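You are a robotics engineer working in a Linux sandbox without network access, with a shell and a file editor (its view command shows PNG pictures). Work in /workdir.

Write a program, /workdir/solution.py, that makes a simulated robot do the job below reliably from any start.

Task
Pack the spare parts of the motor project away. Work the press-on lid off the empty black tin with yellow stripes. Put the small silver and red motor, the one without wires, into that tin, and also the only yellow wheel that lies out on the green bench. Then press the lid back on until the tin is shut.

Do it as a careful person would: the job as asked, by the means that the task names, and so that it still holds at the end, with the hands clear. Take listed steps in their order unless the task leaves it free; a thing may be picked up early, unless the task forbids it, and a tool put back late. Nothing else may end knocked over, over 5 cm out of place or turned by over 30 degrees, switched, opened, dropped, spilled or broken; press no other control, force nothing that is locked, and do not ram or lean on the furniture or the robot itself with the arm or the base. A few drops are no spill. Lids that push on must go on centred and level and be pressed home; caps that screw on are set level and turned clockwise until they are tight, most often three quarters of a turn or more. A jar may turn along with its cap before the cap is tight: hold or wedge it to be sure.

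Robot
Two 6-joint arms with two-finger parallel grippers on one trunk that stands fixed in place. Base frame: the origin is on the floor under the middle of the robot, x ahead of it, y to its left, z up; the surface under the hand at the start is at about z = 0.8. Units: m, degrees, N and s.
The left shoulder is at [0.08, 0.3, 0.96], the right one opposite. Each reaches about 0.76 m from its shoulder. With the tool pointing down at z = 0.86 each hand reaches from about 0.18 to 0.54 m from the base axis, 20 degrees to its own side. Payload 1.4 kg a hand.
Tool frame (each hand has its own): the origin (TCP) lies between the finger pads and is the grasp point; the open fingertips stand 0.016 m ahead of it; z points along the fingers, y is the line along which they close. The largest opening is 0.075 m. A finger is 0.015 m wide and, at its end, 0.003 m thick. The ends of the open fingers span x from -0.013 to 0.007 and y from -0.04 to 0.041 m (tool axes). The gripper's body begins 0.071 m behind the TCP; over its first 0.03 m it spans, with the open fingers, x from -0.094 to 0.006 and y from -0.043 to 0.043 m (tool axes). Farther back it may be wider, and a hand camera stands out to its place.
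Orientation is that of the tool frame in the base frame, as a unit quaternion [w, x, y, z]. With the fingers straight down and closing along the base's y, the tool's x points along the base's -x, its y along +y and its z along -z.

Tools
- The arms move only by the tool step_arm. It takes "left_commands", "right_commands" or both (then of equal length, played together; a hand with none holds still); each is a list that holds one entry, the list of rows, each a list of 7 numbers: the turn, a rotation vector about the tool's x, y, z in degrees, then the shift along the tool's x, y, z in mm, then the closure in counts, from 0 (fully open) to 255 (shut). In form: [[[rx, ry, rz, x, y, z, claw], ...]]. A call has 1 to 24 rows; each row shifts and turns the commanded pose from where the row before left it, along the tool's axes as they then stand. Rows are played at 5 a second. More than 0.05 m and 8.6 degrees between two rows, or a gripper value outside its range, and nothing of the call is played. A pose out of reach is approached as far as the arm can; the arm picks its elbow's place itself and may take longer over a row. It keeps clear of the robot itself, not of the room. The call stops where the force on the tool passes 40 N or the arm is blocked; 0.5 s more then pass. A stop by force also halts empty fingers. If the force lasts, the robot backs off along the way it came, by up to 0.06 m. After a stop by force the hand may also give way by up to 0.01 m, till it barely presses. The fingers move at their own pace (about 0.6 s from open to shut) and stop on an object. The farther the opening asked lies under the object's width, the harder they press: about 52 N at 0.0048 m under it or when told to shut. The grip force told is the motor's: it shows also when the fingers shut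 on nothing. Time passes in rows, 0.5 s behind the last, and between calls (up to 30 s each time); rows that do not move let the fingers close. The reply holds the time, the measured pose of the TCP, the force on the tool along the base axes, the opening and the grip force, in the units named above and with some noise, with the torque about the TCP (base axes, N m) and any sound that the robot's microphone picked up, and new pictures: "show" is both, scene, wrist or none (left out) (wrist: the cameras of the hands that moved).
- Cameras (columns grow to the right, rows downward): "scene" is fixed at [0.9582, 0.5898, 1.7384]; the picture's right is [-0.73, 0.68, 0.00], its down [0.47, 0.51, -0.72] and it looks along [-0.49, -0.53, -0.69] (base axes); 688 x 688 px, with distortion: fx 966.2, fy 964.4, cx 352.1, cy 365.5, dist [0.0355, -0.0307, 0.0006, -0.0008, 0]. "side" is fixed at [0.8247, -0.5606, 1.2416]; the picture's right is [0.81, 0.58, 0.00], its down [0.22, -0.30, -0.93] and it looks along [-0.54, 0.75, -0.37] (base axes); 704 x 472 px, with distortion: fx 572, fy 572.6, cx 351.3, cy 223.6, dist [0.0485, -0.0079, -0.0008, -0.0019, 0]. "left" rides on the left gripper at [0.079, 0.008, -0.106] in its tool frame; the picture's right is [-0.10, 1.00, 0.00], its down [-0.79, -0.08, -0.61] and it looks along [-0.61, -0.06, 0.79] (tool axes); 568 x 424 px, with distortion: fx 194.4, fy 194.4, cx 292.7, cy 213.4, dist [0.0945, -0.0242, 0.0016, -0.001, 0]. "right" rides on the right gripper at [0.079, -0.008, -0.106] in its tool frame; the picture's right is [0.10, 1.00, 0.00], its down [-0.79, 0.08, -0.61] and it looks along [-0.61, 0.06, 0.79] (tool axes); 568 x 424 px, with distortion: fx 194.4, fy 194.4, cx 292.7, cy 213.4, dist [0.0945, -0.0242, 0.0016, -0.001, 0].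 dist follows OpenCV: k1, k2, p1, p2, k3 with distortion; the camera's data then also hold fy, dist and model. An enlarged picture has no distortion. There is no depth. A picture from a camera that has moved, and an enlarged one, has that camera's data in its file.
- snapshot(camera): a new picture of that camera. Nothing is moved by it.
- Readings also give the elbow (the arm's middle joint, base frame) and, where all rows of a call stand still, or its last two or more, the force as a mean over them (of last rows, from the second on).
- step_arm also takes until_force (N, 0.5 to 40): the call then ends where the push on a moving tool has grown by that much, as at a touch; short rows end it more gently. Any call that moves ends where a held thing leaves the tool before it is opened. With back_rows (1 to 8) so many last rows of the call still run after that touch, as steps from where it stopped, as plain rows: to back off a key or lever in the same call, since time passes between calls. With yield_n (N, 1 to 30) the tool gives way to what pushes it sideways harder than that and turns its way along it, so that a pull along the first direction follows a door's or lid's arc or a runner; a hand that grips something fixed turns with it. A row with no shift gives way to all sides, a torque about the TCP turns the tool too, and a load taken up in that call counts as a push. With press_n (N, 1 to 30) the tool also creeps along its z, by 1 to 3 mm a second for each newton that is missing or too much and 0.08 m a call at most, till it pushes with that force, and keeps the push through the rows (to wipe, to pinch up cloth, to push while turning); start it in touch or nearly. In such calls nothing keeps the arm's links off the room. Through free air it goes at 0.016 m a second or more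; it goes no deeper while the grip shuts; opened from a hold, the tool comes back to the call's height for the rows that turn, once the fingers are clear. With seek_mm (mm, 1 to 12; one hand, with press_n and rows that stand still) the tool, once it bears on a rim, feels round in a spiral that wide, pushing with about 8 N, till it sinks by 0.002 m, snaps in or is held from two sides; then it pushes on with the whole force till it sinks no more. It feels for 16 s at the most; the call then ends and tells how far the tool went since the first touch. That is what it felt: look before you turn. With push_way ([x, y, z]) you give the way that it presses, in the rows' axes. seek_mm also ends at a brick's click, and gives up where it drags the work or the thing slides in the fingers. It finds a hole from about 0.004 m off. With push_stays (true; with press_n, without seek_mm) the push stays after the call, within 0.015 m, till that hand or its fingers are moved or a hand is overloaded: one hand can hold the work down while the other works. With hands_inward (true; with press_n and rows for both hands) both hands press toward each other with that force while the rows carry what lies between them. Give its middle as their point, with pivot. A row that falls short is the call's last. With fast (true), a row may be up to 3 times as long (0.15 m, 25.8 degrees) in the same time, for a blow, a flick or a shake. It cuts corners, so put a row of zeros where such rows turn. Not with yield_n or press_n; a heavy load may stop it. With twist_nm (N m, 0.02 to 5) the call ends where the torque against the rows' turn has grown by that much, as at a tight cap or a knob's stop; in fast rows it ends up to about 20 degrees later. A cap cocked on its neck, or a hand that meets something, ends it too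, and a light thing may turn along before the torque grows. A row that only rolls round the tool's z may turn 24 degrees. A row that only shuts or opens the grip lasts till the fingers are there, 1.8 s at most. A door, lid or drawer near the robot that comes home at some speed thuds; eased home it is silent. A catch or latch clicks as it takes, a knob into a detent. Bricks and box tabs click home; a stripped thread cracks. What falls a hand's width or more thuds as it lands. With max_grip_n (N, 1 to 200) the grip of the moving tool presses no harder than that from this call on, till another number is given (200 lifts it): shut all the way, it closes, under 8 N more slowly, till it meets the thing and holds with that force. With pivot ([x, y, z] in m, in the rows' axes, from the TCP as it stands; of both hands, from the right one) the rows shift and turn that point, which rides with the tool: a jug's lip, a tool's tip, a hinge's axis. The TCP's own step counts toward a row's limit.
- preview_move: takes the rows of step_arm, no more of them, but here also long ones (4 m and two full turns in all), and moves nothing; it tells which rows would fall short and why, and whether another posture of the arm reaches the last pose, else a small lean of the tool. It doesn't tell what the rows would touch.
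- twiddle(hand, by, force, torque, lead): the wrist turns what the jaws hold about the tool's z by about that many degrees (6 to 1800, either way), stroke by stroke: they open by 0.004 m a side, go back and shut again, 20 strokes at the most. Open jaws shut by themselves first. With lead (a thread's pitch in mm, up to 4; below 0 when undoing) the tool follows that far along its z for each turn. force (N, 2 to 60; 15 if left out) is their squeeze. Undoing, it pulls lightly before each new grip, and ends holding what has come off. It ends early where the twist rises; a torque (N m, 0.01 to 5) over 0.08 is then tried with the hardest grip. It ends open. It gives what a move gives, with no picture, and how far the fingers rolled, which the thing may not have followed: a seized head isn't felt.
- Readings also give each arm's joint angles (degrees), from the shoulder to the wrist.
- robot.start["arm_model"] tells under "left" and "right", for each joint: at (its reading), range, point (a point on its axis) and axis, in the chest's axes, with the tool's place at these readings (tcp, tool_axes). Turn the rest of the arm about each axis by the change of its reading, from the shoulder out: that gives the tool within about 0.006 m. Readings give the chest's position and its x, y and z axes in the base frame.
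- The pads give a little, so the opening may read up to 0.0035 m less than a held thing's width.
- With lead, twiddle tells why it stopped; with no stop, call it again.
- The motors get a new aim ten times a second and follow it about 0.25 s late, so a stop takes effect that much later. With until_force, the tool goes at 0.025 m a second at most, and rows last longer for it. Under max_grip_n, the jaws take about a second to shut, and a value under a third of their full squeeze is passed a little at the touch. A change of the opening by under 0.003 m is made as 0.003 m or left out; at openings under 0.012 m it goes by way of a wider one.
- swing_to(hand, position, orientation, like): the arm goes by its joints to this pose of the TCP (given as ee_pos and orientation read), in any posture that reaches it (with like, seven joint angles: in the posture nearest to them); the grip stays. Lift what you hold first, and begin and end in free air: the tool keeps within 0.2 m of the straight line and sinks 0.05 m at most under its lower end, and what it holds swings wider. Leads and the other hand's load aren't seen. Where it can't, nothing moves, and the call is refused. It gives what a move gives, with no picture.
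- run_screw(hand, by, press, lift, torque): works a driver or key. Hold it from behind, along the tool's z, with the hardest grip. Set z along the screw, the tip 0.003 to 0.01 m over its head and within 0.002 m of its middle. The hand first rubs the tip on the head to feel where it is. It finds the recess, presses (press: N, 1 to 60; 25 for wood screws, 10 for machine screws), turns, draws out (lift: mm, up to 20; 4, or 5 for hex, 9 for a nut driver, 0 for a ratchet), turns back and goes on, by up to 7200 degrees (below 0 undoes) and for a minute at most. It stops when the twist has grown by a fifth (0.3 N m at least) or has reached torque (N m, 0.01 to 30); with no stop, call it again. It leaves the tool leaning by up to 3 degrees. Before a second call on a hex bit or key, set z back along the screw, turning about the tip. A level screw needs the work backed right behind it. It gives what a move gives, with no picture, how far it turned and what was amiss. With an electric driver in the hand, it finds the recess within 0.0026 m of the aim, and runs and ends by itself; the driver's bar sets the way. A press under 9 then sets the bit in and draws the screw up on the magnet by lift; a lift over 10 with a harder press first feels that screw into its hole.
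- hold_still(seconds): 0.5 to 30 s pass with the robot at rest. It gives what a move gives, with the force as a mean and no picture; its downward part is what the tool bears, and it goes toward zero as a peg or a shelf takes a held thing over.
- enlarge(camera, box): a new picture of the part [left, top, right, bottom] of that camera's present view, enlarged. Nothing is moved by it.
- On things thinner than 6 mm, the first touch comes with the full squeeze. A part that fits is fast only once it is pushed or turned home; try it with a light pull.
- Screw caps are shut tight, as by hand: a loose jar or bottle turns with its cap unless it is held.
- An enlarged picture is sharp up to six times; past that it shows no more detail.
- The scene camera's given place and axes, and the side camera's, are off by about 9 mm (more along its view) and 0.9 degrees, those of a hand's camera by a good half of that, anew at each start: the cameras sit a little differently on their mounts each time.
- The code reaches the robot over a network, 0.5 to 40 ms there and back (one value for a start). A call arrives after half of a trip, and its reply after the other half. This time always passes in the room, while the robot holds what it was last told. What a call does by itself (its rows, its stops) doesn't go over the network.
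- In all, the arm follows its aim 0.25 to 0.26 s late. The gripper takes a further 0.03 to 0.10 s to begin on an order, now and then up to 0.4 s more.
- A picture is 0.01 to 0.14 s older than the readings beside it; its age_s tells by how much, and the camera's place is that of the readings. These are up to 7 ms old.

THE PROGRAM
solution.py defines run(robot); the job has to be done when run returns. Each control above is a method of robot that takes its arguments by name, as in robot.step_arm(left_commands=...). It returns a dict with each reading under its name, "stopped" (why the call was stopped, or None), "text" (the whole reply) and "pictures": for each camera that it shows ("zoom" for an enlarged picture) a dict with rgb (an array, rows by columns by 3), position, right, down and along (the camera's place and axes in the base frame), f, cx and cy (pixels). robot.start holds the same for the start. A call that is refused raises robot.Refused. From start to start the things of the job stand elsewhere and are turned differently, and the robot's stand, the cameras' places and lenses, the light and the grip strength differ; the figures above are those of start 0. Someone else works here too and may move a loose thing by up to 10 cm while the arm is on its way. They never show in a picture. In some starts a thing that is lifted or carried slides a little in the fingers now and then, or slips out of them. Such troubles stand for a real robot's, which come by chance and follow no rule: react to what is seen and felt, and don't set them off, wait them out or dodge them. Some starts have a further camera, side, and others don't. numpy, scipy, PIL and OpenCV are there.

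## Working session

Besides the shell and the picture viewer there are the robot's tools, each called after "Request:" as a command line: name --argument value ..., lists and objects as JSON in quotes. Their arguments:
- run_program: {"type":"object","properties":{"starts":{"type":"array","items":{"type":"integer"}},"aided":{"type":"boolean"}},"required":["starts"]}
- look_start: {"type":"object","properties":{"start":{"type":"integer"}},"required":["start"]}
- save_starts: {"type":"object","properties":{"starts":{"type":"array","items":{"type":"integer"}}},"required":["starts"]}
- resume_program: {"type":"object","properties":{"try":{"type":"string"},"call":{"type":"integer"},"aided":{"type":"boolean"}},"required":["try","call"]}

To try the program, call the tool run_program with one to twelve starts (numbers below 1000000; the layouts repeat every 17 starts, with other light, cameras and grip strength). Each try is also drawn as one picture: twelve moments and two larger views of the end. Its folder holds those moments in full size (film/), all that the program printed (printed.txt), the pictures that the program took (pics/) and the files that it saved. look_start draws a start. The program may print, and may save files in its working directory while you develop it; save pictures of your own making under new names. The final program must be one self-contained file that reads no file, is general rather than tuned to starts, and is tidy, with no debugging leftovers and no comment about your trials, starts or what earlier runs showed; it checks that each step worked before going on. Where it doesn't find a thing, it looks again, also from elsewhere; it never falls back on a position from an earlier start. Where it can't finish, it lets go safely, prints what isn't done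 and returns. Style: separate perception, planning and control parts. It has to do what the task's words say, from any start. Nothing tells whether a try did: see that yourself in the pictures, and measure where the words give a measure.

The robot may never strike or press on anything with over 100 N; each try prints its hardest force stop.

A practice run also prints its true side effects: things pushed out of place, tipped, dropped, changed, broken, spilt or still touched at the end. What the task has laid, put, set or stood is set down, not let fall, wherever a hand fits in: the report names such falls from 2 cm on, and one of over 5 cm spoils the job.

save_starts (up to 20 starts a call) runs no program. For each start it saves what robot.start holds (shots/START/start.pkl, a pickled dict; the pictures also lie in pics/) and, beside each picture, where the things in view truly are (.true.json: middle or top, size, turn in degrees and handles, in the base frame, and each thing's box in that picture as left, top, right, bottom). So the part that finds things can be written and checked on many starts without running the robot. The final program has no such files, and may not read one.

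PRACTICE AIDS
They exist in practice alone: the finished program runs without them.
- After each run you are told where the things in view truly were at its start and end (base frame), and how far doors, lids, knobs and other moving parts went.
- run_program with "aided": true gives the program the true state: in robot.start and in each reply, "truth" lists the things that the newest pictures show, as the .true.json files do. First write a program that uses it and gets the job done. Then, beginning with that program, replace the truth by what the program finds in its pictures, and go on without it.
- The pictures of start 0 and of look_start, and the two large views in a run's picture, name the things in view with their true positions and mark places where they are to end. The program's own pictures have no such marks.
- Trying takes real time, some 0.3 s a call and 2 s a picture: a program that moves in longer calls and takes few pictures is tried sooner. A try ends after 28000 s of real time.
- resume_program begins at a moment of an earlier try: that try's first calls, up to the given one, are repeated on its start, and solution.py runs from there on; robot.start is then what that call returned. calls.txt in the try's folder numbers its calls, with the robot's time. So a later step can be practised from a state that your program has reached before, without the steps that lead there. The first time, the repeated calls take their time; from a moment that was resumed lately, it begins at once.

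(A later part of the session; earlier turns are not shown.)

```bash
cd /workdir; cat src/e_job.py
```

```text
# ---------------------------------------------------------------- the job

@dataclass(frozen=True)
class Grip:
    """How a thing is taken off the bench: the opening, the squeeze, the widths that mean it is held,
    the stances to choose from, and the play (mm) that the fingers have along the grip and across it."""
    opening: float
    force: float
    widths: tuple
    tilts: tuple
    yaws: tuple
    play: tuple


GRIPS = {
    LID: Grip(0.075, 25, (0.065, 0.074), (20, 14, 26, 32), ANY_YAW, (2.5, 1.8)),
    MOTOR: Grip(0.046, 30, (0.013, 0.026), (10, 20, 0, 30, -10, 38, -20, -30), LENGTHWISE, (4.5, 4.5)),
    WHEEL: Grip(0.050, 25, (0.022, 0.033), (20, 10, 0, 30, -10, 38, -20), ANY_YAW, (2.5, 3.5)),
}
ENTRY_TILTS = (23, 28, 33, 38)
WORK_AREA = bench_grid((0.20, 0.70), (-0.48, 0.48), 0.003)
LOOKOUTS = ((0.42, 0.10), (0.42, 0.34), (0.32, 0.12), (0.48, 0.22))


class Job:
    def __init__(self, robot):
        self.robot = robot
        self.arms = [Arm(robot, "left"), Arm(robot, "right")]
        self.fixed_cameras = [name for name in ("scene", "side") if name in robot.start["pictures"]]
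        self.known = {}
        self.tin_fit = None
        self.parked = set()

    # -- finding things

    def spot(self, kind, wide, enlarge, places, count):
        """The thing's fit among the likeliest places of a wide view, or None."""
        for guess in candidates(wide, kind, places, count):
            close = enlarge(guess.p + kind.middle, kind.bound + 0.015)
            fit = close and recognise(close, kind, guess)
            log_fit(kind, close, guess, fit)  #D
            if fit and abs(fit.pose.p[2] - BENCH) < 0.03:
                return fit
        return None

    def fixed_view(self, camera):
        return View(self.robot.snapshot(camera=camera)["pictures"][camera])

    def spot_from_afar(self, kind, camera, count):
        wide = self.fixed_view(camera)
        return self.spot(kind, wide, lambda point, half: View(close_up(self.robot, camera, wide, point, half)), WORK_AREA, count)

    def spot_by_hand(self, kind, arm, count, places=WORK_AREA):
        return self.spot(kind, arm.wide_view(), arm.close_view, places, count)

    def glance(self, kind):
        """Look for a thing with every camera, as they stand."""
        for count in (1, 3):
            fits = itertools.chain((self.spot_from_afar(kind, name, count) for name in self.fixed_cameras),
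                                   (self.spot_by_hand(kind, arm, count) for arm in self.arms))
            fit = next(filter(None, fits), None)
            if fit:
                return self.note(kind, fit)
        return None

    def find(self, kind):
        """Where a thing was last seen; if that is not known, search for it, also from other places."""
        if kind in self.known or self.glance(kind):
            return self.known[kind]
        for (x, y), arm in itertools.product(LOOKOUTS, self.arms):
            place = standing([x, y * arm.outward, BENCH])
            self.hover(arm, Stance(bearing(place.p - arm.links.base), 10).over(place, HOVER + 0.02))
            if self.glance(kind):
                return self.known[kind]
        raise Setback(f"the {kind.name} is nowhere to be seen")

    def note(self, kind, fit):
        if kind is TIN:
            self.tin_fit = fit
        self.known[kind] = Pose(fit.pose.p, fit.pose.R if kind is MOTOR else np.eye(3))
        return self.known[kind]

    @property
    def tin_is_open(self):
        return self.tin_fit.offset is None

    def look(self, arm, kind, floor=None):
        """Measure a thing with a hand's camera. `floor` is the bench's height, if the hand has felt it."""
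        guess = self.known.pop(kind)
        view = arm.close_view(guess.p + kind.middle, kind.bound + 0.012)
        if view:
            arm.hide_load(view)
        fit = view and recognise(view, kind, guess)
        log_fit(kind, view, guess, fit, arm)  #D
        fit = fit or self.spot_by_hand(kind, arm, 2, WORK_AREA[apart(WORK_AREA, guess.p) < 0.16])
        if not fit:
            raise Setback(f"the {kind.name} is not where it was")
        if floor is not None:
            eye, top = arm.camera, UP * kind.height * 0.8
            sight = fit.pose.p + top - eye
            fit.pose.p = eye + sight * (floor + top[2] - eye[2]) / sight[2] - top
        elif kind is not MOTOR:
            fit.pose = arm.level_by(fit.pose)
        return self.note(kind, fit)

    def obstacles(self, but=None):
        return [(kind, pose) for kind, pose in self.known.items() if kind is not but]

    # -- bringing a hand to a thing

    def park(self, arm):
        if arm not in self.parked:
            arm.rise()
            arm.travel(Stance(-25 * arm.outward, 0).over(standing([0.33, 0.37 * arm.outward, BENCH]), HOVER + 0.03))
            self.parked.add(arm)

    def hover(self, arm, pose):
        for other in self.arms:
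            if other is not arm:
                self.park(other)
        self.parked.discard(arm)
        arm.rise()
        arm.travel(pose)

    def engage(self, kind, plan):
        """Bring a hand over a thing, following it if it has been moved; `plan` picks the arm and its stance."""
        for _ in range(4):
            thing = on_bench(self.find(kind))
            arm, stance = plan(thing)
            dbg("engage", kind.name, arm.side, stance, thing.p)  #D
            self.hover(arm, stance.over(thing, HOVER))
            seen = self.look(arm, kind)
            if apart(seen.p, thing.p) < 0.025 and seen.angle_to(thing) < 20:
                return arm, stance
        raise Setback(f"the {kind.name} keeps moving")

    def best_stance(self, arms, name, *args, **options):
        stances = [(arm, choose_stance(arm.links, *args, **options)) for arm in arms]
        stances = [(arm, stance) for arm, stance in stances if stance]
        if not stances:
            raise Setback(f"the {name} is out of reach")
        return max(stances, key=lambda pair: pair[1].merit)

    def line_up(self, arm, kind, aim, tolerance):
        """Go to aim(thing), and look and correct until the hand is seen to be there."""
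        for _ in range(4):
            arm.place(aim(self.known[kind]), tolerance)
            error, _ = arm.miss(aim(self.look(arm, kind)))
            dbg("  line_up", kind.name, "h %.1f" % ((arm.tip[2] - self.known[kind].p[2]) / MM), "err", (error[:3] / MM).round(1), np.degrees(error[3:]).round(1))  #D
            if apart(error, 0) > 0.02:
                raise Setback(f"the {kind.name} has moved")
            if kind is MOTOR or np.all(np.abs(error) < 2 * tolerance):
                return

    # -- taking and laying down

    def holder(self, kind):
        """The arm that holds this thing, if one still does."""
        for arm in self.arms:
            if arm.load is kind:
                low, high = GRIPS[kind].widths
                if low < arm.width < high:
                    return arm
                arm.load = None
        return None

    def check_held(self, kind):
        if not self.holder(kind):
            raise Setback(f"the {kind.name} is not in the hand")

    def entry_stance(self, arm, tin):
        return choose_stance(arm.links, tin, 0.035, ENTRY_TILTS)

    def fetch(self, kind):
        """Take a thing off the bench, with a hand that also reaches the tin if there is one."""
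        grip = GRIPS[kind]

        def plan(thing):
            options = dict(yaws=grip.yaws, width=grip.opening, obstacles=self.obstacles(kind))
            able = [arm for arm in self.arms if choose_stance(arm.links, thing, 0.002, grip.tilts, **options)]
            fully = [arm for arm in able if self.entry_stance(arm, tin)]
            return self.best_stance(fully or able, kind.name, thing, 0.002, grip.tilts, **options)

        tin, close = self.find(TIN), within(*np.multiply(grip.play, 0.4), 2, 0.4)
        arm, stance = self.engage(kind, plan)
        stance.ahead = 0.003 * np.sign(stance.tilt)
        arm.grip(grip.opening)
        self.line_up(arm, kind, lambda thing: stance.over(thing, 0.050), within(3, 3, 4))
        self.line_up(arm, kind, lambda thing: stance.over(thing, kind.height + 0.008), close)
        start = 0.010 if kind is MOTOR else 0.003
        for _ in range(4):
            floor = arm.touch_down(stance.over(self.known[kind], stance.heel + start), start + 0.018) - stance.heel
            dbg("  floor", "%.1f" % ((floor - self.known[kind].p[2]) / MM))  #D
            error, _ = arm.miss(stance.over(self.look(arm, kind, floor), 0))
            dbg("  at bench", kind.name, (error[:2] / MM).round(1))  #D
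            if apart(error, 0) > 0.025:
                raise Setback(f"the {kind.name} has moved")
            if np.all(np.abs(error[:2]) < np.multiply(grip.play, MM)):
                break
            arm.slide(arm.pose.moved(UP * 0.008))
            arm.place(stance.over(self.known[kind], stance.heel + 0.007), close)
            start = 0.002
        arm.grip(0, grip.force)
        arm.load, arm.load_pose = kind, arm.pose.inverse() @ self.known.pop(kind)
        dbg("  gripped", kind.name, arm.width)  #D
        self.check_held(kind)
        arm.rise()
        self.check_held(kind)
        return arm

    def lay_down(self, arm, shared=False):
        """Set what the hand holds down on bare bench; `shared` means that both hands should reach it there."""
        kind, grip = arm.load, GRIPS[arm.load]
        bases = [a.links.base for a in (self.arms if shared else [arm])]
        spots = rank_spots(arm.tip, self.obstacles(), bases, kind.radius + 0.06)
        yaws = LENGTHWISE if shared else ANY_YAW
        for _ in range(6):
            views = [arm.wide_view(), *map(self.fixed_view, self.fixed_cameras)]
            bare = np.any([looks_bare(view, spots, kind.radius + 0.03) for view in views], 0)
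            dbg("  spots", len(spots), bare.sum())  #D
            spot = stance = None
            for spot in map(standing, spots[np.argsort(~bare, kind="stable")][:12]):
                stance = choose_stance(arm.links, spot, 0.002, grip.tilts[:4], yaws, grip.opening, self.obstacles())
                if stance:
                    break
            if not stance:
                break
            self.hover(arm, stance.over(spot, HOVER))
            if looks_bare(arm.wide_view(), spot.p[None], kind.radius + 0.012)[0]:
                arm.place(stance.over(spot, 0.022), within(3, 3, 3))
                floor = arm.touch_down(stance.over(spot, 0.020), 0.045) - stance.heel
                self.check_held(kind)
                arm.grip(grip.opening)
                laid = arm.pose @ arm.load_pose
                self.known[kind] = Pose(np.array([*laid.p[:2], floor]), yawed(bearing(laid.R[:, 0])) if kind is MOTOR else np.eye(3))
                arm.load = None
                arm.rise(0.05, 0.006)
                self.look(arm, kind)
                return
            spots = spots[apart(spots, spot.p) > 0.05]
        raise Setback(f"no bare place was found for the {kind.name}")

    # -- the steps

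    def engage_tin(self, arms):
        return self.engage(TIN, lambda tin: self.best_stance(arms, "tin", tin, TIN_TOP, GRIPS[LID].tilts))

    def carries_tin(self, arm, tin, grasp):
        """Whether the tin has come up with its lid since the hand stood at `grasp`."""
        carried = arm.pose @ grasp.inverse() @ tin
        view = arm.close_view(carried.p + TIN.middle, TIN.bound + 0.012)
        fit = lid_on_tin(view, [carried])
        log_fit(TIN, view, carried, fit, arm)  #D
        return fit is not None and fit.pose.p[2] > tin.p[2] + 0.006

    def pry_lid(self, arm, stance):
        """Wedge the fingertips into the seam under the lid, feeling upward for it by the grip's width."""
        def aim(tin):
            return stance.over(tin if self.tin_is_open else tin.moved(self.tin_fit.offset * [1, 1, 0]), height)

        arm.grip(0.075)
        for height, tolerance in ((0.094, within(2, 2, 3)), (0.081, within(1, 0.7, 1.5, 0.5))):
            self.line_up(arm, TIN, aim, tolerance)
        height = 0.0684
        for _ in range(14):
            self.line_up(arm, TIN, aim, within(0.8, 0.8, 0.3, 0.3))
            tin, grasp, arm.sounds = self.known[TIN], arm.pose, ""
            arm.grip(0.063, 12)
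            s = "h %.1f seen %.1f w12 %.1f" % (height / MM, (arm.tip[2] - tin.p[2]) / MM, arm.width / MM)  #D
            if arm.width > 0.066:
                arm.slide(grasp.moved(UP * 0.008), 0.004)
                s += " up %.1f" % (arm.width / MM)  #D
                arm.grip(0.063)
            dbg("  pry", s, "full %.1f" % (arm.width / MM), arm.sounds)  #D
            in_seam = arm.width < 0.0696 or "pop" in arm.sounds
            if in_seam and arm.width > 0.066:
                arm.load, arm.load_pose = LID, grasp.inverse() @ tin.moved(UP * TIN_TOP)
                arm.slide(grasp.moved(UP * 0.024), 0.004)
                self.check_held(LID)
                if not self.carries_tin(arm, tin, grasp):
                    arm.rise()
                    self.check_held(LID)
                    return
                arm.load = None
            if arm.width > 0.066:
                arm.place(grasp.moved(UP * 0.001), within(1, 1, 1.5))
            arm.grip(0.075)
            height += -0.0009 if in_seam else 0.0006
        raise Setback("the lid does not come off")

    def open_tin(self):
        if not self.holder(LID):
            arm, stance = self.engage_tin(self.arms)
            if self.tin_is_open:
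                return
            self.pry_lid(arm, stance)
            self.look(arm, TIN)
        self.lay_down(self.holder(LID))

    def lies_in_tin(self, kind, arms):
        """Look down into the tin for a thing."""
        def plan(tin):
            return self.best_stance(arms, "tin", tin, HOVER, (0,), ahead=CAMERA[0])

        arm, _ = self.engage(TIN, plan)
        tin = self.known[TIN]
        view = arm.close_view(tin.p + UP * TIN_TOP, 0.040)
        log_fit(kind, view, tin, None, arm)  #D
        return True

    def put_in_tin(self, arm, kind):
        _, stance = self.engage(TIN, lambda tin: self.best_stance([arm], "tin", tin, 0.035, ENTRY_TILTS))
        self.check_held(kind)
        opening = arm.width + 0.005
        depth, stance.ahead = deepest_entry(stance.tilt, opening)
        self.line_up(arm, TIN, lambda tin: stance.over(tin, TIN_TOP + 0.014), within(1.5, 1.5, 3))
        if not self.tin_is_open:
            raise Setback("the tin is not open")
        above = arm.pose
        for share in (0.4, 1.0):
            arm.place(stance.over(self.known[TIN], TIN_TOP - share * depth), within(1.5, 1.5, 2))
        dbg("  in tin", stance.tilt, "%.0f" % (depth / MM), arm.miss(stance.over(self.known[TIN], TIN_TOP - depth))[0][:3] / MM, arm.width)  #D
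        self.check_held(kind)
        arm.grip(opening)
        arm.load = None
        arm.grip(opening - 0.004)
        dbg("  released", arm.width, arm.reply[arm.side + "_finger_force"], arm.sounds)  #D
        arm.slide(above, 0.006)
        arm.rise()
        arm.grip(0.075)

    def stow(self, kind):
        arm = self.holder(kind) or self.fetch(kind)
        if not self.entry_stance(arm, self.find(TIN)):
            self.lay_down(arm, shared=True)
            arm = self.fetch(kind)
        self.put_in_tin(arm, kind)
        if not self.lies_in_tin(kind, [arm]) and self.glance(kind):
            raise Setback(f"the {kind.name} lies beside the tin")

    def seat_lid(self, arm):
        """Lay the held lid on the tin, centred and level."""
        def aim(gap):
            def pose(tin):
                lid = stance.over(tin, TIN_TOP) @ arm.load_pose
                return Pose(tin.p + UP * (TIN_TOP + gap), upright(lid.axis).T @ lid.R) @ arm.load_pose.inverse()
            return pose

        def measure_lid():
            guess = arm.pose @ arm.load_pose
            view = arm.close_view(guess.p, 0.040)
            fit = inspect_lid(view, [guess])
            log_fit(LID, view, guess, fit, arm)  #D
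            if fit:
                arm.load_pose = arm.pose.inverse() @ fit.pose
            dbg("  lid in hand", fit and arm.load_pose.p / MM, fit and fit.pose.lean)  #D

        measure_lid()
        _, stance = self.engage_tin([arm])
        measure_lid()
        self.line_up(arm, TIN, aim(0.030), within(1.5, 1.5, 3))
        self.line_up(arm, TIN, aim(0.012), within(0.6, 0.6, 1.5, 0.5))
        measure_lid()
        arm.place(aim(0.005)(self.known[TIN]), within(0.4, 0.4, 1, 0.5))
        arm.sounds = ""
        arm.touch_down(aim(0.004)(self.known[TIN]))
        dbg("  seated", self.known[TIN].inverse().apply((arm.pose @ arm.load_pose).p) / MM, arm.width)  #D
        self.check_held(LID)
        arm.grip(0.075)
        arm.load = None
        arm.rise(TIN_TOP + 0.025, 0.005)
        return stance

    def press_lid(self, arm, stance):
        """Press the lid's middle with the shut fingertips, ever harder, until it snaps home."""
        stance.ahead = 0.004
        self.look(arm, TIN)
        dbg("  before press", self.tin_fit.offset is not None and self.tin_fit.offset / MM)  #D
        arm.grip(0, 30)
        arm.place(stance.over(self.known[TIN], TIN_TOP + 0.013), within(1, 1, 2))
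        arm.touch_down(stance.over(self.known[TIN], TIN_TOP + 0.009))
        with contextlib.suppress(Setback):
            for force in (12, 18, 24, 30, 34, 38):
                if "snap" not in arm.sounds:
                    arm.push_down(force)
                    dbg("  press", force, arm.sounds)  #D
            arm.push_down(0)
        arm.rise(TIN_TOP + 0.03)
        arm.grip(0.075)

    def shut_tin(self):
        arm = self.holder(LID)
        if not arm:
            self.find(TIN)
            if self.tin_is_open:
                arm = self.fetch(LID)
            else:
                arm, stance = self.engage_tin(self.arms)
                self.pry_lid(arm, stance)
        stance = self.seat_lid(arm)
        self.press_lid(arm, stance)
        self.look(arm, TIN)
        if "snap" not in arm.sounds or self.tin_is_open or np.linalg.norm(self.tin_fit.offset) > 0.0025:
            raise Setback("the lid has not snapped home")

    # -- the course of the job

    def prepare(self):
        for arm in self.arms:
            for _ in range(4):
                if arm.calibrate():
                    break
                arm.travel(arm.pose.moved([0.02, 0, 0.02]))
        for arm in self.arms:
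            self.park(arm)
        for kind in (TIN, MOTOR, WHEEL):
            self.glance(kind)

    def recover(self):
        """Get the hands free and up, keeping hold of what they carry."""
        for kind in GRIPS:
            self.holder(kind)
        for arm in self.arms:
            if arm.load is None and arm.width > 0.06:
                arm.grip(0.075)
            arm.rise()
            if arm.load is None:
                arm.grip(0.075)

    def persist(self, step, tries=3):
        for _ in range(tries):
            try:
                step()
                return True
            except (Setback, self.robot.Refused) as setback:
                print(f"Setback: {setback}")
                try:
                    self.recover()
                except (Setback, self.robot.Refused) as further:
                    print(f"Setback: {further}")
        return False

    def clear_hands(self):
        for arm in self.arms:
            if arm.load and self.holder(arm.load):
                self.lay_down(arm)
            self.park(arm)

    def do(self):
        steps = [("getting ready", self.prepare),
                 ("taking the lid off", self.open_tin),
                 ("putting the motor in", lambda: self.stow(MOTOR)),
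                 ("putting the wheel in", lambda: self.stow(WHEEL)),
                 ("pressing the lid on", self.shut_tin)]
        while steps and self.persist(steps[0][1]):
            dbg("DONE", steps[0][0])  #D
            steps.pop(0)
        self.persist(self.clear_hands)
        print("Not done: " + ", ".join(name for name, _ in steps) if steps else "The parts are packed and the tin is shut.")


def run(robot):
    robot = Spy(robot)  #D
    Job(robot).do()
    finish()  #D
```

```bash
cd /workdir; ls runs | tail -12; ls runs/031_start5 | head; cut -c1-220 runs/031_start5/printed.txt | head -150
```

```text
029_start0
029_start1
029_start2
029_start3
030_start0
030_start3
031_start1
031_start2
031_start4
031_start5
031_start6
031_start7
calls.txt
film
film.png
log.pkl
pics
printed.txt
solution.py
[3] calibrate left [ 3.6 -1.8 -0. ] [ 0.03  0.02 -0.21]
[4] calibrate right [-2.   2.3 -2.8] [-0.04 -0.01  0.08]
[10]     see tin #6 [420.8 137.6 814.4] lean 0.4 rim 100 band 100 foot 100 flank 68 dot 100
[12]     see motor #8 [ 413.3 -105.7  798.3] lean 0.0 cap 68 top 91 alone 92
[14]     see wheel #10 [445.6 242.7 794.6] lean 0.7 dish 100 tyre 100 tread 100
[14] DONE getting ready
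[14] engage tin left Stance(yaw=-20, tilt=20, ahead=0.0, merit=np.float64(45.991800782612835)) [0.42 0.14 0.8 ]
[16]     see tin #11 [410.8 151.2 801.9] lean 0.8 rim 98 band 100 foot 93 flank 38 dot 100
[19]     see tin #12 [411.7 152.3 801.4] lean 0.2 rim 94 band 100 foot 86 flank 45 lid 53 dot 100
[19]   line_up tin h 94.3 err [ 0.1  3.  -0.3] [ 0.3 -0.2 -0. ]
[22]     see tin #13 [411.3 151.2 800.8] lean 0.1 rim 95 band 100 foot 93 flank 54 lid 52 dot 100
[22]   line_up tin h 82.1 err [-0.5 -1.3 -1.1] [-0.  -0.  -0.3]
[27]     see tin #14 [411.  150.5 800.6] lean 0.1 rim 84 band 100 foot 88 flank 52 lid 37 dot 100
[27]   line_up tin h 68.5 err [-0.2 -0.7 -0.1] [ 0.2 -0.3 -0. ]
[30]   pry h 68.4 seen 68.5 w12 71.3 up 68.9 full 68.4 
[32]     see tin #15 [405.6 152.7 812.5] lean 1.0 rim 92 band 100 foot 83 flank 60 dot 100
Setback: the left arm was stopped: stopped in row 1 (left hand): the held thing left the tool; the commanded pose is now the measured one
[38] engage tin left Stance(yaw=-20, tilt=20, ahead=0.0, merit=np.float64(45.995743597557876)) [0.41 0.15 0.8 ]
[40]     see tin #16 [399.2 144.  802.2] lean 0.2 rim 97 band 100 foot 71 flank 100 dot 100
[43]     see tin #17 [399.3 143.4 801.5] lean 0.2 rim 96 band 100 foot 86 flank 100 lid 56 dot 100
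[43]   line_up tin h 97.4 err [-1.9 -2.2 -3.4] [ 0.1 -0.1  0.2]
[46]     see tin #18 [398.5 143.1 801. ] lean 0.1 rim 96 band 100 foot 83 flank 59 lid 44 dot 100
[46]   line_up tin h 82.4 err [-0.6 -0.5 -1.4] [-0.2  0.1 -0.1]
[60]     see tin #19 [399.6 144.5 800.7] lean 0.1 rim 92 band 100 foot 88 flank 60 lid 42 dot 100
[60]   line_up tin h 68.9 err [-0.1  0.9 -0.5] [ 0.  -0.3 -0.2]
[63]   pry h 68.4 seen 69.2 w12 70.3 up 69.1 full 68.4 pop
[65]     see tin #20 None None None
[67]     see tin #21 [395.  146.7 802.5] lean 0.1 rim 96 band 100 foot 86 flank 62 mouth 100
[70]   spots 84 51
[86]     touch z [  0.5  -2.7  -5.1  -8.7 -11.9 -14.8 -17.6 -19.7 -20.  -20.2 -20.5] xy [1.5 0.1] [ 5.1 -0.4] eased [  5.2  -0.3 -19.7]
[89]     see lid #26 [367.  320.1 801.4] lean 0.4 loose_dot 100 loose_top 98 loose_foot 68
[89] DONE taking the lid off
[89] engage motor right Stance(yaw=0, tilt=10, ahead=0.0, merit=np.float64(44.185680048382196)) [ 0.41 -0.11  0.8 ]
[93]     see motor #27 [428.7 -84.8 792.2] lean 0.0 cap 85 top 96 alone 92
[93] engage motor right Stance(yaw=0, tilt=10, ahead=0.0, merit=np.float64(40.18044454216759)) [ 0.43 -0.08  0.8 ]
[95]     see motor #28 [426.8 -85.1 790.4] lean 0.0 cap 84 top 98 alone 91
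[100]     see motor #29 [419.6 -79.5 790.4] lean 0.0 cap 85 top 99 alone 92
[100]   line_up motor h 48.0 err [6.  6.8 2. ] [-0.8 -0.4  0.7]
[104]     see motor #30 [418.2 -74.  788.1] lean 0.0 cap 73 top 98 alone 86
[104]   line_up motor h 26.3 err [ 5.7  0.9 -2.3] [ 0. -0. -0.]
[108]     touch z [9.3 9.2 8.9] xy [2.5 0.2] [2.6 0.3] eased [ 1.9 -0.4 10.3]
[108]   floor 20.3
[109]     see motor #31 [417.1 -68.8 784.3] lean 0.0 cap 72 top 98 alone 82
[109]   at bench motor [-14.4   0.6]
[118]     touch z [ 1.6 -1.4 -2.4 -3.2 -3.3] xy [0.9 0.2] [2.1 0.6] eased [ 2.2  0.7 -2.3]
[118]   floor -0.3
[119]     see motor #32 [420.5 -88.1 802.6] lean 0.0 cap 52 top 96 alone 88
[119]   at bench motor [-5.1  2.2]
[128]     touch z [ 4.   1.7 -2.  -3.1 -3.2 -3.5] xy [1.  0.8] [0.3 0.2] eased [ 1.2 -0.3  0.3]
[128]   floor 2.3
[129]     see motor #33 [419.3 -80.  794.4] lean 0.0 cap 55 top 99 alone 86
[129]   at bench motor [-1.7  0.4]
[130]   gripped motor 0.0192
[131] engage tin right Stance(yaw=50, tilt=38, ahead=0.0, merit=np.float64(36.99552131380689)) [0.39 0.15 0.8 ]
[134]     see tin #34 [403.2 162.3 820.2] lean 5.8 rim 100 band 100 foot 93 flank 66 mouth 100
[137]     see tin #35 [390.9 160.8 820.7] lean 0.3 rim 100 band 97 foot 97 flank 57 mouth 100
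[137]   line_up tin h 83.7 err [-0.5  1.8  1.3] [-0.4  0.1 -0.1]
[142]   in tin 38 26 [-0.02 -0.59  0.97] 0.019
[144]   released 0.0199 0.0 
Setback: the tin is out of reach
[154]     see motor #37 None None None
[156]     see motor #39 None None None
[158]     see motor #41 None None None
[160]     see motor #43 None None None
[162]     see motor #45 None None None
[163]     see motor #46 None None None
[164]     see motor #47 None None None
[166]     see motor #49 None None None
[167]     see motor #50 None None None
[168]     see motor #51 None None None
[170]     see motor #53 None None None
[171]     see motor #54 None None None
[172]     see motor #55 None None None
[174]     see motor #57 None None None
[175]     see motor #58 None None None
[176]     see motor #59 None None None
[182]     see motor #61 None None None
[184]     see motor #63 None None None
[186]     see motor #65 None None None
[188]     see motor #67 None None None
[190]     see motor #69 None None None
[191]     see motor #70 None None None
[192]     see motor #71 None None None
[194]     see motor #73 None None None
[195]     see motor #74 None None None
[196]     see motor #75 None None None
[198]     see motor #77 None None None
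[199]     see motor #78 None None None
[200]     see motor #79 None None None
[202]     see motor #81 None None None
[203]     see motor #82 None None None
[204]     see motor #83 None None None
[208]     see motor #85 None None None
[210]     see motor #87 None None None
[212]     see motor #89 None None None
[214]     see motor #91 None None None
[216]     see motor #93 None None None
[217]     see motor #94 None None None
[218]     see motor #95 None None None
[220]     see motor #97 None None None
[221]     see motor #98 None None None
[222]     see motor #99 None None None
[224]     see motor #101 None None None
[225]     see motor #102 None None None
[226]     see motor #103 None None None
[228]     see motor #105 None None None
[229]     see motor #106 None None None
[230]     see motor #107 None None None
[234]     see motor #109 None None None
[236]     see motor #111 None None None
[238]     see motor #113 None None None
[240]     see motor #115 None None None
[242]     see motor #117 None None None
[243]     see motor #118 None None None
[244]     see motor #119 None None None
[246]     see motor #121 None None None
[247]     see motor #122 None None None
[248]     see motor #123 None None None
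[250]     see motor #125 None None None
[251]     see motor #126 None None None
[252]     see motor #127 None None None
[254]     see motor #129 None None None
[255]     see motor #130 None None None
[256]     see motor #131 None None None
[260]     see motor #133 None None None
[262]     see motor #135 None None None
[264]     see motor #137 None None None
[266]     see motor #139 None None None
[268]     see motor #141 None None None
[269]     see motor #142 None None None
[270]     see motor #143 None None None
[272]     see motor #145 None None None
[273]     see motor #146 None None None
[274]     see motor #147 None None None
[276]     see motor #149 None None None
[277]     see motor #150 None None None
[278]     see motor #151 None None None
[280]     see motor #153 None None None
[281]     see motor #154 None None None
[282]     see motor #155 None None None
[286]     see motor #157 None None None
[288]     see motor #159 None None None
[290]     see motor #161 None None None
[292]     see motor #163 None None None
[294]     see motor #165 None None None
[295]     see motor #166 None None None
[296]     see motor #167 None None None
[298]     see motor #169 None None None
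[299]     see motor #170 None None None
[300]     see motor #171 None None None
```

```bash
cd /workdir; cat dev/debug.py; cat dev/lib.py; cat dev/show.py; cat dev/build.py; cat dev/ed.py
```

```text
import pickle
np.set_printoptions(precision=2, suppress=True, linewidth=200)
STATS, LOG, SPY = [], [], {"n": 0, "truth": {}, "t": 0, "pic": 0}
class Spy:
    def __init__(s, r): s._r = r; s.start = r.start; s.Refused = r.Refused
    def __getattr__(s, name):
        def call(**k):
            SPY["n"] += 1
            r = getattr(s._r, name)(**k)
            SPY["t"] = r.get("time_s", SPY["t"])
            for c in r.get("pictures", {}): SPY["pic"] += 1
            for t in r.get("truth", []): SPY["truth"][t["name"]] = t
            return r
        return call
def dbg(*a): print("[%d]" % SPY["n"], *a)
def log_fit(kind, view, guess, fit, arm=None):
    if not view: return
    tp = lambda p: (p.p.copy(), p.R.copy())
    sh = fit and {n: round(float(fit.share(n)), 2) for n in fit.support}
    LOG.append(dict(pic=SPY["pic"], kind=kind.name, cam=tp(view.pose), guess=tp(guess), fit=fit and tp(fit.pose), share=sh,
                    hidden=np.packbits(view.hidden), tool=arm and tp(arm.pose), side=arm and arm.side, load=arm and arm.load and arm.load.name,
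                    skew=arm and turn_vector(arm.skew.R), truth={k: v for k, v in SPY["truth"].items() if k in ("lid", "empty wax polish tin", "spare motor", "push-on toy wheel")}))
    dbg("    see", kind.name, "#%d" % SPY["pic"], fit and (fit.pose.p / MM).round(1), fit and "lean %.1f" % fit.pose.lean, sh and " ".join("%s %d" % (k, v * 100) for k, v in sh.items()))
def finish():
    pickle.dump(LOG, open("log.pkl", "wb"))
    S = np.array(STATS or [(0, 0, 0)])
    print("calls", SPY["n"], "t", SPY["t"], "looks", len(LOG), "place: n", len(S), "iters %.1f" % S[:, 0].mean(), "unsettled", int((S[:, 1] > S[:, 2]).sum()))
    print("." * 1600)
import sys,glob,json,pickle,os
sys.path.insert(0,'/workdir/dev')
from mont import mont
for _f in sorted(glob.glob('/workdir/src/[a-e]_*.py')): exec(compile(open(_f).read(),_f,'exec'))
exec(open('/workdir/dev/vis.py').read())
np.set_printoptions(precision=3,suppress=True,linewidth=180)
def loadcam(f):
    c=json.load(open(f[:-4]+'.json')); c={k:(np.array(v) if isinstance(v,list) else v) for k,v in c.items()}
    c['rgb']=cv2.imread(f)[:,:,::-1].copy(); return c
def truths(s):
    T={}
    for f in glob.glob(f'/workdir/shots/{s}/pics/000_*.true.json'):
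        for t in json.load(open(f))['things']: T.setdefault(t['name'],t)
    return T
NAMES={'tin':'empty wax polish tin','motor':'spare motor','wheel':'push-on toy wheel','lid':'lid'}
def picfile(run,k):
    return sorted((f for f in glob.glob(f'/workdir/runs/{run}/pics/*.png') if not os.path.basename(f).startswith('000_')),key=lambda f:int(os.path.basename(f).split('_')[0]))[k-1]
def logview(run,e):
    v=View(loadcam(picfile(run,e['pic'])),Pose(*e['cam'])); v.hidden=np.unpackbits(e['hidden'])[:v.hidden.size].reshape(v.hidden.shape).copy(); return v
def loadlog(run): return pickle.load(open(f'/workdir/runs/{run}/log.pkl','rb'))
KINDS={'tin':TIN,'lid':LID,'wheel':WHEEL,'motor':MOTOR}
def draw_motor(v,pose):
    im=v.rgb[:,:,::-1].copy()
    for P,c in ((MOTOR_CAP,(255,255,0)),(MOTOR_CAN,(255,0,255)),(MOTOR_CAN[MOTOR_CAN[:,2]>0.015],(0,255,255))):
        cv2.polylines(im,[cv2.convexHull(v.project(pose.apply(P)).astype(np.int32))],True,c,1)
    return im
from lib import *
run=sys.argv[1]; ims=[]
for k in map(int,sys.argv[4:]): ims.append(cv2.imread(picfile(run,k)))
mont(ims,'/tmp/a.png',int(sys.argv[2]),int(sys.argv[3]))
import glob,sys,re
parts=[open(f).read() for f in sorted(glob.glob('/workdir/src/[a-e]_*.py'))]
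src=''.join(parts)
if 'final' in sys.argv:
    src=''.join(l for l in src.splitlines(True) if not l.rstrip().endswith('#D'))
else:
    src+='\n\n'+open('/workdir/dev/debug.py').read()
    for a in sys.argv[1:]: src+='\n'+open(a).read()
open('/workdir/solution.py','w').write(src); compile(src,'s','exec'); print(len(src.splitlines()),'lines')
def sub(f,a,b,n=1):
    s=open(f).read(); assert s.count(a)>=1,(f,a); open(f,'w').write(s.replace(a,b,n))
def between(f,a,b,new):
    s=open(f).read(); i=s.index(a); j=s.index(b,i); open(f,'w').write(s[:i]+new+s[j:])
A,B,C,D,J=('/workdir/src/'+n for n in ('a_head.py','b_see.py','c_plan.py','d_ctl.py','e_job.py'))
```

```bash
cd /workdir; for s in 1 2 4 6 7; do echo "=== $s"; grep "pry\|Setback\|calibrate\|at bench\|floor\|in tin\|released\|spots\|unsettled\|engage\|gripped\|seated\|press\|TEXT" runs/031_start$s/printed.txt | cut -c1-140; done
```

```text
=== 1
[3] calibrate left [ 4.8 -2.3  8.2] [-0.01  0.08 -0.59]
[4] calibrate right [4.  0.4 6.1] [-0.    0.04 -0.43]
[14] engage tin right Stance(yaw=40, tilt=20, ahead=0.0, merit=np.float64(45.99590455987556)) [ 0.43 -0.02  0.8 ]
[16] engage tin right Stance(yaw=40, tilt=20, ahead=0.0, merit=np.float64(45.990515769111745)) [ 0.42 -0.05  0.8 ]
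[36]   pry h 68.4 seen 68.8 w12 70.5 up 70.5 full 70.0 
[58]   pry h 69.0 seen 69.1 w12 70.5 up 68.8 full 68.5 
[97]   pry h 68.1 seen 67.9 w12 70.5 up 70.5 full 70.0 
[116]   pry h 68.7 seen 68.7 w12 70.5 up 70.5 full 70.0 
[150]   pry h 69.3 seen 69.8 w12 70.5 up 69.0 full 68.5 pop
[157]   spots 148 32
[174] engage motor right Stance(yaw=-10, tilt=38, ahead=0.0, merit=np.float64(23.256748447529816)) [ 0.53 -0.1   0.8 ]
[187]   floor 12.1
[188]   at bench motor [-24.8  -0.3]
[199]   floor -0.3
Setback: the motor is not where it was
[209] engage motor right Stance(yaw=-10, tilt=38, ahead=0.0, merit=np.float64(23.324724528944568)) [ 0.53 -0.1   0.8 ]
[221]   floor 14.7
[222]   at bench motor [-30.4  -1.4]
Setback: the motor has moved
[226] engage motor right Stance(yaw=-10, tilt=30, ahead=0.0, merit=np.float64(25.8726433756837)) [ 0.51 -0.09  0.8 ]
[238]   floor 11.5
[239]   at bench motor [-16.   -3.1]
[250]   floor 0.9
[251]   at bench motor [-5.2  0.8]
[260]   floor 0.5
[261]   at bench motor [-4.1  0.7]
[262]   gripped motor 0.019
[263] engage tin right Stance(yaw=40, tilt=23, ahead=0.0, merit=np.float64(45.98870824872364)) [ 0.41 -0.06  0.8 ]
[271]   in tin 23 36 [0.45 1.   0.68] 0.019
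[273]   released 0.02 0.0 pop
[276] engage tin right Stance(yaw=-80, tilt=0, ahead=np.float64(0.079), merit=np.float64(39.27486180447906)) [ 0.41 -0.06  0.8 ]
[280] engage wheel left Stance(yaw=0, tilt=30, ahead=0.0, merit=np.float64(39.99228031239218)) [0.58 0.34 0.8 ]
[296]   floor 1.1
[297]   at bench wheel [-4.1  2.5]
[306]   floor -0.1
[307]   at bench wheel [-0.4  0.2]
[308]   gripped wheel 0.029
[309] engage tin left Stance(yaw=-50, tilt=23, ahead=0.0, merit=np.float64(44.566392969449)) [ 0.41 -0.06  0.8 ]
[319]   in tin 23 28 [ 0.45  0.09 -0.21] 0.029
[321]   released 0.03 0.0 
[324] engage tin left Stance(yaw=-160, tilt=0, ahead=np.float64(0.079), merit=np.float64(29.57670465680223)) [ 0.41 -0.04  0.8 ]
[329] engage lid right Stance(yaw=20, tilt=20, ahead=0.0, merit=np.float64(45.994318146987524)) [ 0.4 -0.2  0.8]
[346]   floor -1.8
[347]   at bench lid [1.  0.3]
[348]   gripped lid 0.0685
[350] engage tin right Stance(yaw=40, tilt=20, ahead=0.0, merit=np.float64(45.99369188896406)) [ 0.4  -0.05  0.8 ]
[371]   seated [ 0.78  1.14 72.02] 0.0685
[374]   before press [0.44 0.26 0.69]
[386]   press 12 
[387]   press 18 snap
[391] DONE pressing the lid on
calls 393 t 375.1 looks 62 place: n 39 iters 2.6 unsettled 4
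=== 2
[3] calibrate left [ 2.8  5.1 -0.1] [-0.05  0.04 -0.58]
[4] calibrate right False [0. 0. 0.]
[6] calibrate right False [0. 0. 0.]
[8] calibrate right False [0. 0. 0.]
[10] calibrate right [-7.4  2.6  6.4] [-0.03  0.    0.03]
[19] engage tin left Stance(yaw=-20, tilt=20, ahead=0.0, merit=np.float64(45.99780897223685)) [0.46 0.17 0.8 ]
[33]   pry h 68.4 seen 68.1 w12 71.2 up 69.5 full 68.5 pop
[40]   spots 131 57
[57] engage motor left Stance(yaw=200, tilt=38, ahead=0.0, merit=np.float64(19.83855402010871)) [ 0.46 -0.1   0.8 ]
[72]   floor 5.0
[73]   at bench motor [-10.9   1.4]
[81]   floor 5.8
[82]   at bench motor [-14.7   2.1]
[88]   floor 5.9
[89]   at bench motor [-16.5   1.2]
[104]   floor -11.4
[105]   at bench motor [26.9 -5.2]
Setback: the motor has moved
[109] engage motor left Stance(yaw=200, tilt=38, ahead=0.0, merit=np.float64(19.167374558689865)) [ 0.46 -0.1   0.8 ]
[125]   floor 5.0
[126]   at bench motor [-9.2  1.6]
[138]   floor 0.6
[139]   at bench motor [-4.5 -1.3]
[140]   gripped motor 0.0187
[141] engage tin left Stance(yaw=-20, tilt=23, ahead=0.0, merit=np.float64(45.99653583563848)) [0.46 0.17 0.8 ]
[149]   in tin 23 36 [ 0.19 -0.25  0.32] 0.0187
[151]   released 0.0197 0.0 pop
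[154] engage tin left Stance(yaw=-130, tilt=0, ahead=np.float64(0.079), merit=np.float64(38.941909214596535)) [0.46 0.18 0.8 ]
[159] engage wheel left Stance(yaw=-30, tilt=30, ahead=0.0, merit=np.float64(37.584991141682785)) [0.38 0.21 0.8 ]
[174]   floor 0.5
[175]   at bench wheel [-0.7  0.4]
[176]   gripped wheel 0.0293
[177] engage tin left Stance(yaw=-20, tilt=23, ahead=0.0, merit=np.float64(45.99815191304602)) [0.46 0.17 0.8 ]
[186]   in tin 23 28 [ 1.21 -0.29 -1.61] 0.0293
[188]   released 0.0304 0.0 pop
[191] engage tin left Stance(yaw=-130, tilt=0, ahead=np.float64(0.079), merit=np.float64(38.972434562164956)) [0.46 0.18 0.8 ]
[195] engage lid left Stance(yaw=-40, tilt=20, ahead=0.0, merit=np.float64(45.99257880003803)) [0.35 0.09 0.8 ]
[209]   floor -1.9
[210]   at bench lid [ 1.2 -0.2]
[211]   gripped lid 0.0686
[213] engage tin left Stance(yaw=-20, tilt=20, ahead=0.0, merit=np.float64(45.998207025794144)) [0.46 0.17 0.8 ]
[230]   seated [ 0.58 -0.61 72.51] 0.0686
[233]   before press [ 0.46 -0.42  0.86]
[244]   press 12 snap
[248] DONE pressing the lid on
calls 250 t 246.8 looks 47 place: n 27 iters 0.6 unsettled 0
=== 4
[3] calibrate left [-4.4  3.5 -1.3] [ 0.02  0.03 -0.09]
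[4] calibrate right [ 2.7 -6.2  3.5] [-0.03  0.04 -0.16]
[14] engage tin left Stance(yaw=-30, tilt=20, ahead=0.0, merit=np.float64(45.99187612343736)) [0.41 0.06 0.8 ]
[27]   pry h 68.4 seen 68.8 w12 70.5 up 69.0 full 68.4 
[64]   pry h 67.5 seen 67.6 w12 70.5 up 70.5 full 70.2 
[81]   pry h 68.1 seen 68.2 w12 70.5 up 70.5 full 70.2 
[119]   pry h 68.7 seen 69.5 w12 70.5 up 69.0 full 68.4 
[150]   pry h 67.8 seen 67.7 w12 70.5 up 70.5 full 70.2 
[162]   pry h 68.4 seen 68.8 w12 70.5 up 69.0 full 68.4 
[192]   pry h 67.5 seen 67.3 w12 70.5 up 70.5 full 70.2 
[214]   pry h 68.1 seen 68.8 w12 70.5 up 69.0 full 68.4 
[252]   pry h 67.2 seen 67.3 w12 70.5 up 70.5 full 70.2 
[279]   pry h 67.8 seen 68.3 w12 70.5 up 70.5 full 70.2 
[305]   pry h 68.4 seen 69.1 w12 70.5 up 69.0 full 68.4 pop
[312]   spots 100 41
[330] engage motor right Stance(yaw=0, tilt=10, ahead=0.0, merit=np.float64(44.26487686910885)) [ 0.41 -0.14  0.8 ]
[345]   floor 9.0
[346]   at bench motor [-10.2   0.3]
[356]   floor 0.3
[357]   at bench motor [-0.6  0.6]
[358]   gripped motor 0.0189
[359] engage tin right Stance(yaw=50, tilt=23, ahead=0.0, merit=np.float64(45.999958652824816)) [0.38 0.07 0.8 ]
[366]   in tin 23 36 [ 1.02  0.24 -0.24] 0.0189
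[368]   released 0.0198 0.1 
[371] engage tin right Stance(yaw=-70, tilt=0, ahead=np.float64(0.079), merit=np.float64(32.15272110031737)) [0.37 0.07 0.8 ]
[376] engage wheel left Stance(yaw=-20, tilt=20, ahead=0.0, merit=np.float64(45.996097924356825)) [0.41 0.19 0.8 ]
[392]   floor 0.8
[393]   at bench wheel [-1.5 -0.2]
[394]   gripped wheel 0.0291
[395] engage tin left Stance(yaw=-40, tilt=23, ahead=0.0, merit=np.float64(45.99460597458968)) [0.37 0.07 0.8 ]
[402]   in tin 23 28 [ 0.02  0.34 -0.6 ] 0.0291
[404]   released 0.03 0.0 pop
[407] engage tin left Stance(yaw=-150, tilt=0, ahead=np.float64(0.079), merit=np.float64(41.65041505483738)) [0.38 0.07 0.8 ]
[411] engage lid right Stance(yaw=50, tilt=20, ahead=0.0, merit=np.float64(45.999543653139014)) [ 0.28 -0.03  0.8 ]
[428]   floor -1.1
[429]   at bench lid [1.9 1. ]
[430]   gripped lid 0.0687
[432] engage tin right Stance(yaw=50, tilt=20, ahead=0.0, merit=np.float64(43.38965878059474)) [0.38 0.08 0.8 ]
[455]   seated [ 0.24  0.15 72.9 ] 0.0687
[458]   before press [0.57 0.08 1.45]
[467]   press 12 
[468]   press 18 
[469]   press 24 snap
[473] DONE pressing the lid on
calls 475 t 457.3 looks 61 place: n 49 iters 3.9 unsettled 8
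=== 6
[3] calibrate left [ 4.  -1.8 -7.9] [-0.01  0.08 -0.44]
[4] calibrate right [ 5.9  1.6 -8.5] [ 0.02  0.09 -0.43]
[14] engage tin right Stance(yaw=30, tilt=20, ahead=0.0, merit=np.float64(45.99044856738462)) [ 0.41 -0.06  0.8 ]
[28]   pry h 68.4 seen 68.9 w12 70.8 up 68.8 full 68.2 
[55]   pry h 67.5 seen 67.1 w12 70.4 up 70.4 full 70.0 
[74]   pry h 68.1 seen 68.5 w12 70.4 up 70.4 full 70.0 
[91]   pry h 68.7 seen 68.5 w12 70.4 up 70.4 full 70.0 
[111]   pry h 69.3 seen 70.7 w12 70.4 up 69.0 full 68.2 
[152]   pry h 68.4 seen 68.4 w12 70.4 up 70.4 full 70.0 
[195]   pry h 69.0 seen 68.9 w12 70.4 up 70.4 full 70.0 
[219]   pry h 69.6 seen 70.2 w12 70.4 up 68.8 full 68.2 pop
[257]   pry h 68.7 seen 69.3 w12 70.4 up 70.4 full 70.0 
[286]   pry h 69.3 seen 69.3 w12 70.4 up 69.0 full 68.2 pop
[293]   spots 142 109
[312] engage motor right Stance(yaw=-10, tilt=20, ahead=0.0, merit=np.float64(30.708021351560763)) [ 0.48 -0.1   0.8 ]
[329]   floor 13.1
[330]   at bench motor [-15.6   0.4]
[338]   floor -0.2
[339]   at bench motor [-2.8 -0.2]
[340]   gripped motor 0.0188
[341] engage tin right Stance(yaw=40, tilt=23, ahead=0.0, merit=np.float64(45.99159587549929)) [ 0.38 -0.07  0.8 ]
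[349]   in tin 23 36 [ 0.81 -0.44 -1.54] 0.0188
[351]   released 0.0198 0.0 pop
[354] engage tin right Stance(yaw=150, tilt=0, ahead=np.float64(0.079), merit=np.float64(41.2067031384385)) [ 0.38 -0.07  0.8 ]
[358] engage wheel left Stance(yaw=-20, tilt=30, ahead=0.0, merit=np.float64(39.99203844166973)) [0.54 0.16 0.8 ]
[375]   floor 1.4
[376]   at bench wheel [-2.3 -0.5]
[377]   gripped wheel 0.0288
[378] engage tin left Stance(yaw=-50, tilt=23, ahead=0.0, merit=np.float64(45.9996731028536)) [ 0.38 -0.07  0.8 ]
[394]   in tin 23 28 [ 1.07  0.47 -0.35] 0.0284
[396]   released 0.0296 0.0 
[399] engage tin left Stance(yaw=70, tilt=0, ahead=np.float64(0.079), merit=np.float64(32.44440769549862)) [ 0.37 -0.06  0.8 ]
[403] engage lid right Stance(yaw=10, tilt=20, ahead=0.0, merit=np.float64(45.99269535429651)) [ 0.38 -0.22  0.8 ]
[422]   floor -2.3
[423]   at bench lid [-0.9 -1. ]
[424]   gripped lid 0.0686
[426] engage tin right Stance(yaw=40, tilt=20, ahead=0.0, merit=np.float64(45.990438690924314)) [ 0.39 -0.07  0.8 ]
[458]   seated [ 2.02  1.19 69.75] 0.0686
[461]   before press [ 2.53 -0.26 -1.68]
[473]   press 12 
[474]   press 18 snap
[478] DONE pressing the lid on
calls 480 t 446.9 looks 59 place: n 47 iters 4.4 unsettled 5
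=== 7
[3] calibrate left [-0.5 -2.6  5.7] [-0.03  0.05 -0.24]
[4] calibrate right [-3.4  1.5  2.7] [-0.04 -0.06  0.42]
[14] engage tin left Stance(yaw=-30, tilt=20, ahead=0.0, merit=np.float64(45.990374846139055)) [0.45 0.03 0.8 ]
[43]   pry h 68.4 seen 69.8 w12 69.8 up 69.5 full 68.4 pop
[50]   spots 141 59
[67] engage motor right Stance(yaw=-20, tilt=30, ahead=0.0, merit=np.float64(25.024317301949367)) [ 0.51 -0.1   0.8 ]
[71] engage motor right Stance(yaw=-10, tilt=38, ahead=0.0, merit=np.float64(24.039643624860705)) [ 0.52 -0.07  0.8 ]
Setback: the motor is not where it was
[84] engage motor right Stance(yaw=-20, tilt=30, ahead=0.0, merit=np.float64(25.058376666000125)) [ 0.51 -0.1   0.8 ]
[98]   floor 12.1
[99]   at bench motor [-19.  -1.]
[111]   floor -0.1
Setback: the motor is not where it was
[120] engage motor right Stance(yaw=-20, tilt=30, ahead=0.0, merit=np.float64(25.024437936058682)) [ 0.51 -0.1   0.8 ]
[134]   floor 12.0
[135]   at bench motor [-21.6   1.6]
[147]   floor 0.4
[148]   at bench motor [-3.8 -3.8]
[149]   gripped motor 0.0187
[150] engage tin right Stance(yaw=40, tilt=23, ahead=0.0, merit=np.float64(45.999629999910105)) [0.43 0.02 0.8 ]
[159]   in tin 23 36 [ 0.06  0.04 -1.62] 0.0187
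[161]   released 0.0198 0.1 
[164] engage tin right Stance(yaw=-80, tilt=0, ahead=np.float64(0.079), merit=np.float64(28.810458020206642)) [0.43 0.03 0.8 ]
[169] engage wheel left Stance(yaw=-20, tilt=20, ahead=0.0, merit=np.float64(45.99962093160618)) [0.48 0.15 0.8 ]
[190]   floor 2.0
[191]   at bench wheel [-4.6  1.6]
[203]   floor -0.5
[204]   at bench wheel [-2.3  0.1]
[205]   gripped wheel 0.0281
[206] engage tin left Stance(yaw=-40, tilt=23, ahead=0.0, merit=np.float64(45.99164384012742)) [0.44 0.03 0.8 ]
[216]   in tin 23 30 [-0.85  0.43  1.41] 0.0281
[218]   released 0.0292 0.0 pop
[221] engage tin left Stance(yaw=80, tilt=0, ahead=np.float64(0.079), merit=np.float64(34.3624064808317)) [0.43 0.02 0.8 ]
[226] engage lid left Stance(yaw=-10, tilt=20, ahead=0.0, merit=np.float64(45.9999764593504)) [0.41 0.24 0.8 ]
[243]   floor -0.8
[244]   at bench lid [2.4 0.6]
[245]   gripped lid 0.0684
[247] engage tin left Stance(yaw=-40, tilt=20, ahead=0.0, merit=np.float64(45.993541309538)) [0.44 0.02 0.8 ]
[280]   seated [ 0.51 -0.01 72.17] 0.0684
[283]   before press [ 0.35 -0.17  0.93]
[293]   press 12 snap
[297] DONE pressing the lid on
calls 299 t 298.5 looks 56 place: n 30 iters 1.8 unsettled 0
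```

```bash
cd /workdir; ls dev runs | tr '\n' ' '; echo; cat dev/x2.py; ls *.md *.txt 2>/dev/null
```

```text
dev: arm.py base.py build.py c0.py debug.py e1.py e10.py e11.py e12.py e2.py e3.py e4.py e5.py e6.py e7.py e8.py e9.py ed.py geo.py ik.py k.py lib.py mont.py p0.py p1.py p2.py p3.py s2.py s3.py show.py t_fing.py t_fing2.py t_obj.py t_off.py t_open.py t_reach.py t_tin.py t_w2.py t_w3.py t_wide.py vis.py x1.py x2.py  runs: 002_start0 003_start0 004_start0 005_start0 006_start4 007_start0 007_start13 007_start14 007_start3 007_start6 007_start7 008_start4 009_start0 010_start0 011_start0 012_start0 013_start0 014_start0 015_start0 016_start0 016_start4 017_start0 018_start0 019_start4 020_start0 020_start4 021_start0 022_start0 023_start4 024_start4 025_start0 026_start0 027_start0 028_start0 029_start0 029_start1 029_start2 029_start3 030_start0 030_start3 031_start1 031_start2 031_start4 031_start5 031_start6 031_start7 
def gap(arm):
    arm.robot.snapshot(camera='scene') if False else None
    T=SPY['truth']; return round((T['lid']['centre'][2]-0.8)*1000),round((T['empty wax polish tin']['centre'][2]-0.8)*1000)
def run(robot):
    robot=Spy(robot); job=Job(robot)
    for arm in job.arms: arm.calibrate()
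    job.known[TIN]=standing([*SPY['truth'].get('empty wax polish tin',next(t for t in robot.start['truth'] if t['name']=='empty wax polish tin'))['centre'][:2],0.8])
    arm,st=job.engage_tin(job.arms)
    def down():
        job.line_up(arm,TIN,lambda t:st.over(t,0.094),within(2,2,3))
        job.line_up(arm,TIN,lambda t:st.over(t,0.081),within(1,0.7,1.5,0.5))
    down(); misses=0
    for h in np.arange(68.0,73.1,0.5):
        job.line_up(arm,TIN,lambda t:st.over(t,h*MM),within(0.8,0.8,0.3,0.3))
        tin,grasp=job.known[TIN],arm.pose; e,_=arm.miss(st.over(tin,h*MM))
        s='TRY %.1f eff %.2f roll %.2f'%(h,h-e[2]/MM+e[0]/MM*np.tan(np.radians(st.tilt)),np.degrees(e[3])); arm.sounds=''
        arm.grip(0.063,12); s+=' | w12 %.1f %s'%(arm.width/MM,arm.sounds)
        if arm.width<0.066:
            print(s); break
        arm.slide(grasp.moved(UP*0.008),0.004); s+=' | up %.1f %.1f %s'%((arm.pose.p-grasp.p)[2]/MM,arm.width/MM,arm.sounds)
        arm.grip(0.063,200); s+=' | full %.1f F %.0f %s'%(arm.width/MM,arm.reply[arm.side+'_finger_force'],arm.sounds)
        if 'pop' in arm.sounds:
            arm.slide(grasp.moved(UP*0.014),0.004); arm.wide_view(); g=gap(arm); s+=' | lift %s %s'%(g,arm.sounds)
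        else: g=(0,0)
        free=g[0]-g[1]>42
        arm.place(grasp.moved(UP*(0.003 if free else 0.0015)),within(0.6,0.6,1)); arm.grip(0.075); s+=' | open %s'%arm.sounds
        if free:
            arm.slide(grasp.moved(UP*0.02)); arm.sounds=''; job.look(arm,TIN); s+=' off %s'%(job.tin_fit.offset,)
            arm.grip(0,30); st.ahead=0.004
            arm.place(st.over(job.known[TIN],TIN_TOP+0.013),within(1,1,2)); arm.touch_down(st.over(job.known[TIN],TIN_TOP+0.009))
            for force in (12,18,24,30,34):
                arm.push_down(force)
                if 'snap' in arm.sounds: break
            s+=' | press %d %s'%(force,arm.sounds); ok='snap' in arm.sounds
            arm.push_down(0); arm.rise(TIN_TOP+0.03); arm.grip(0.075); st.ahead=0
            if not ok: print(s); break
            down()
        print(s)
    arm.rise(); finish()
```

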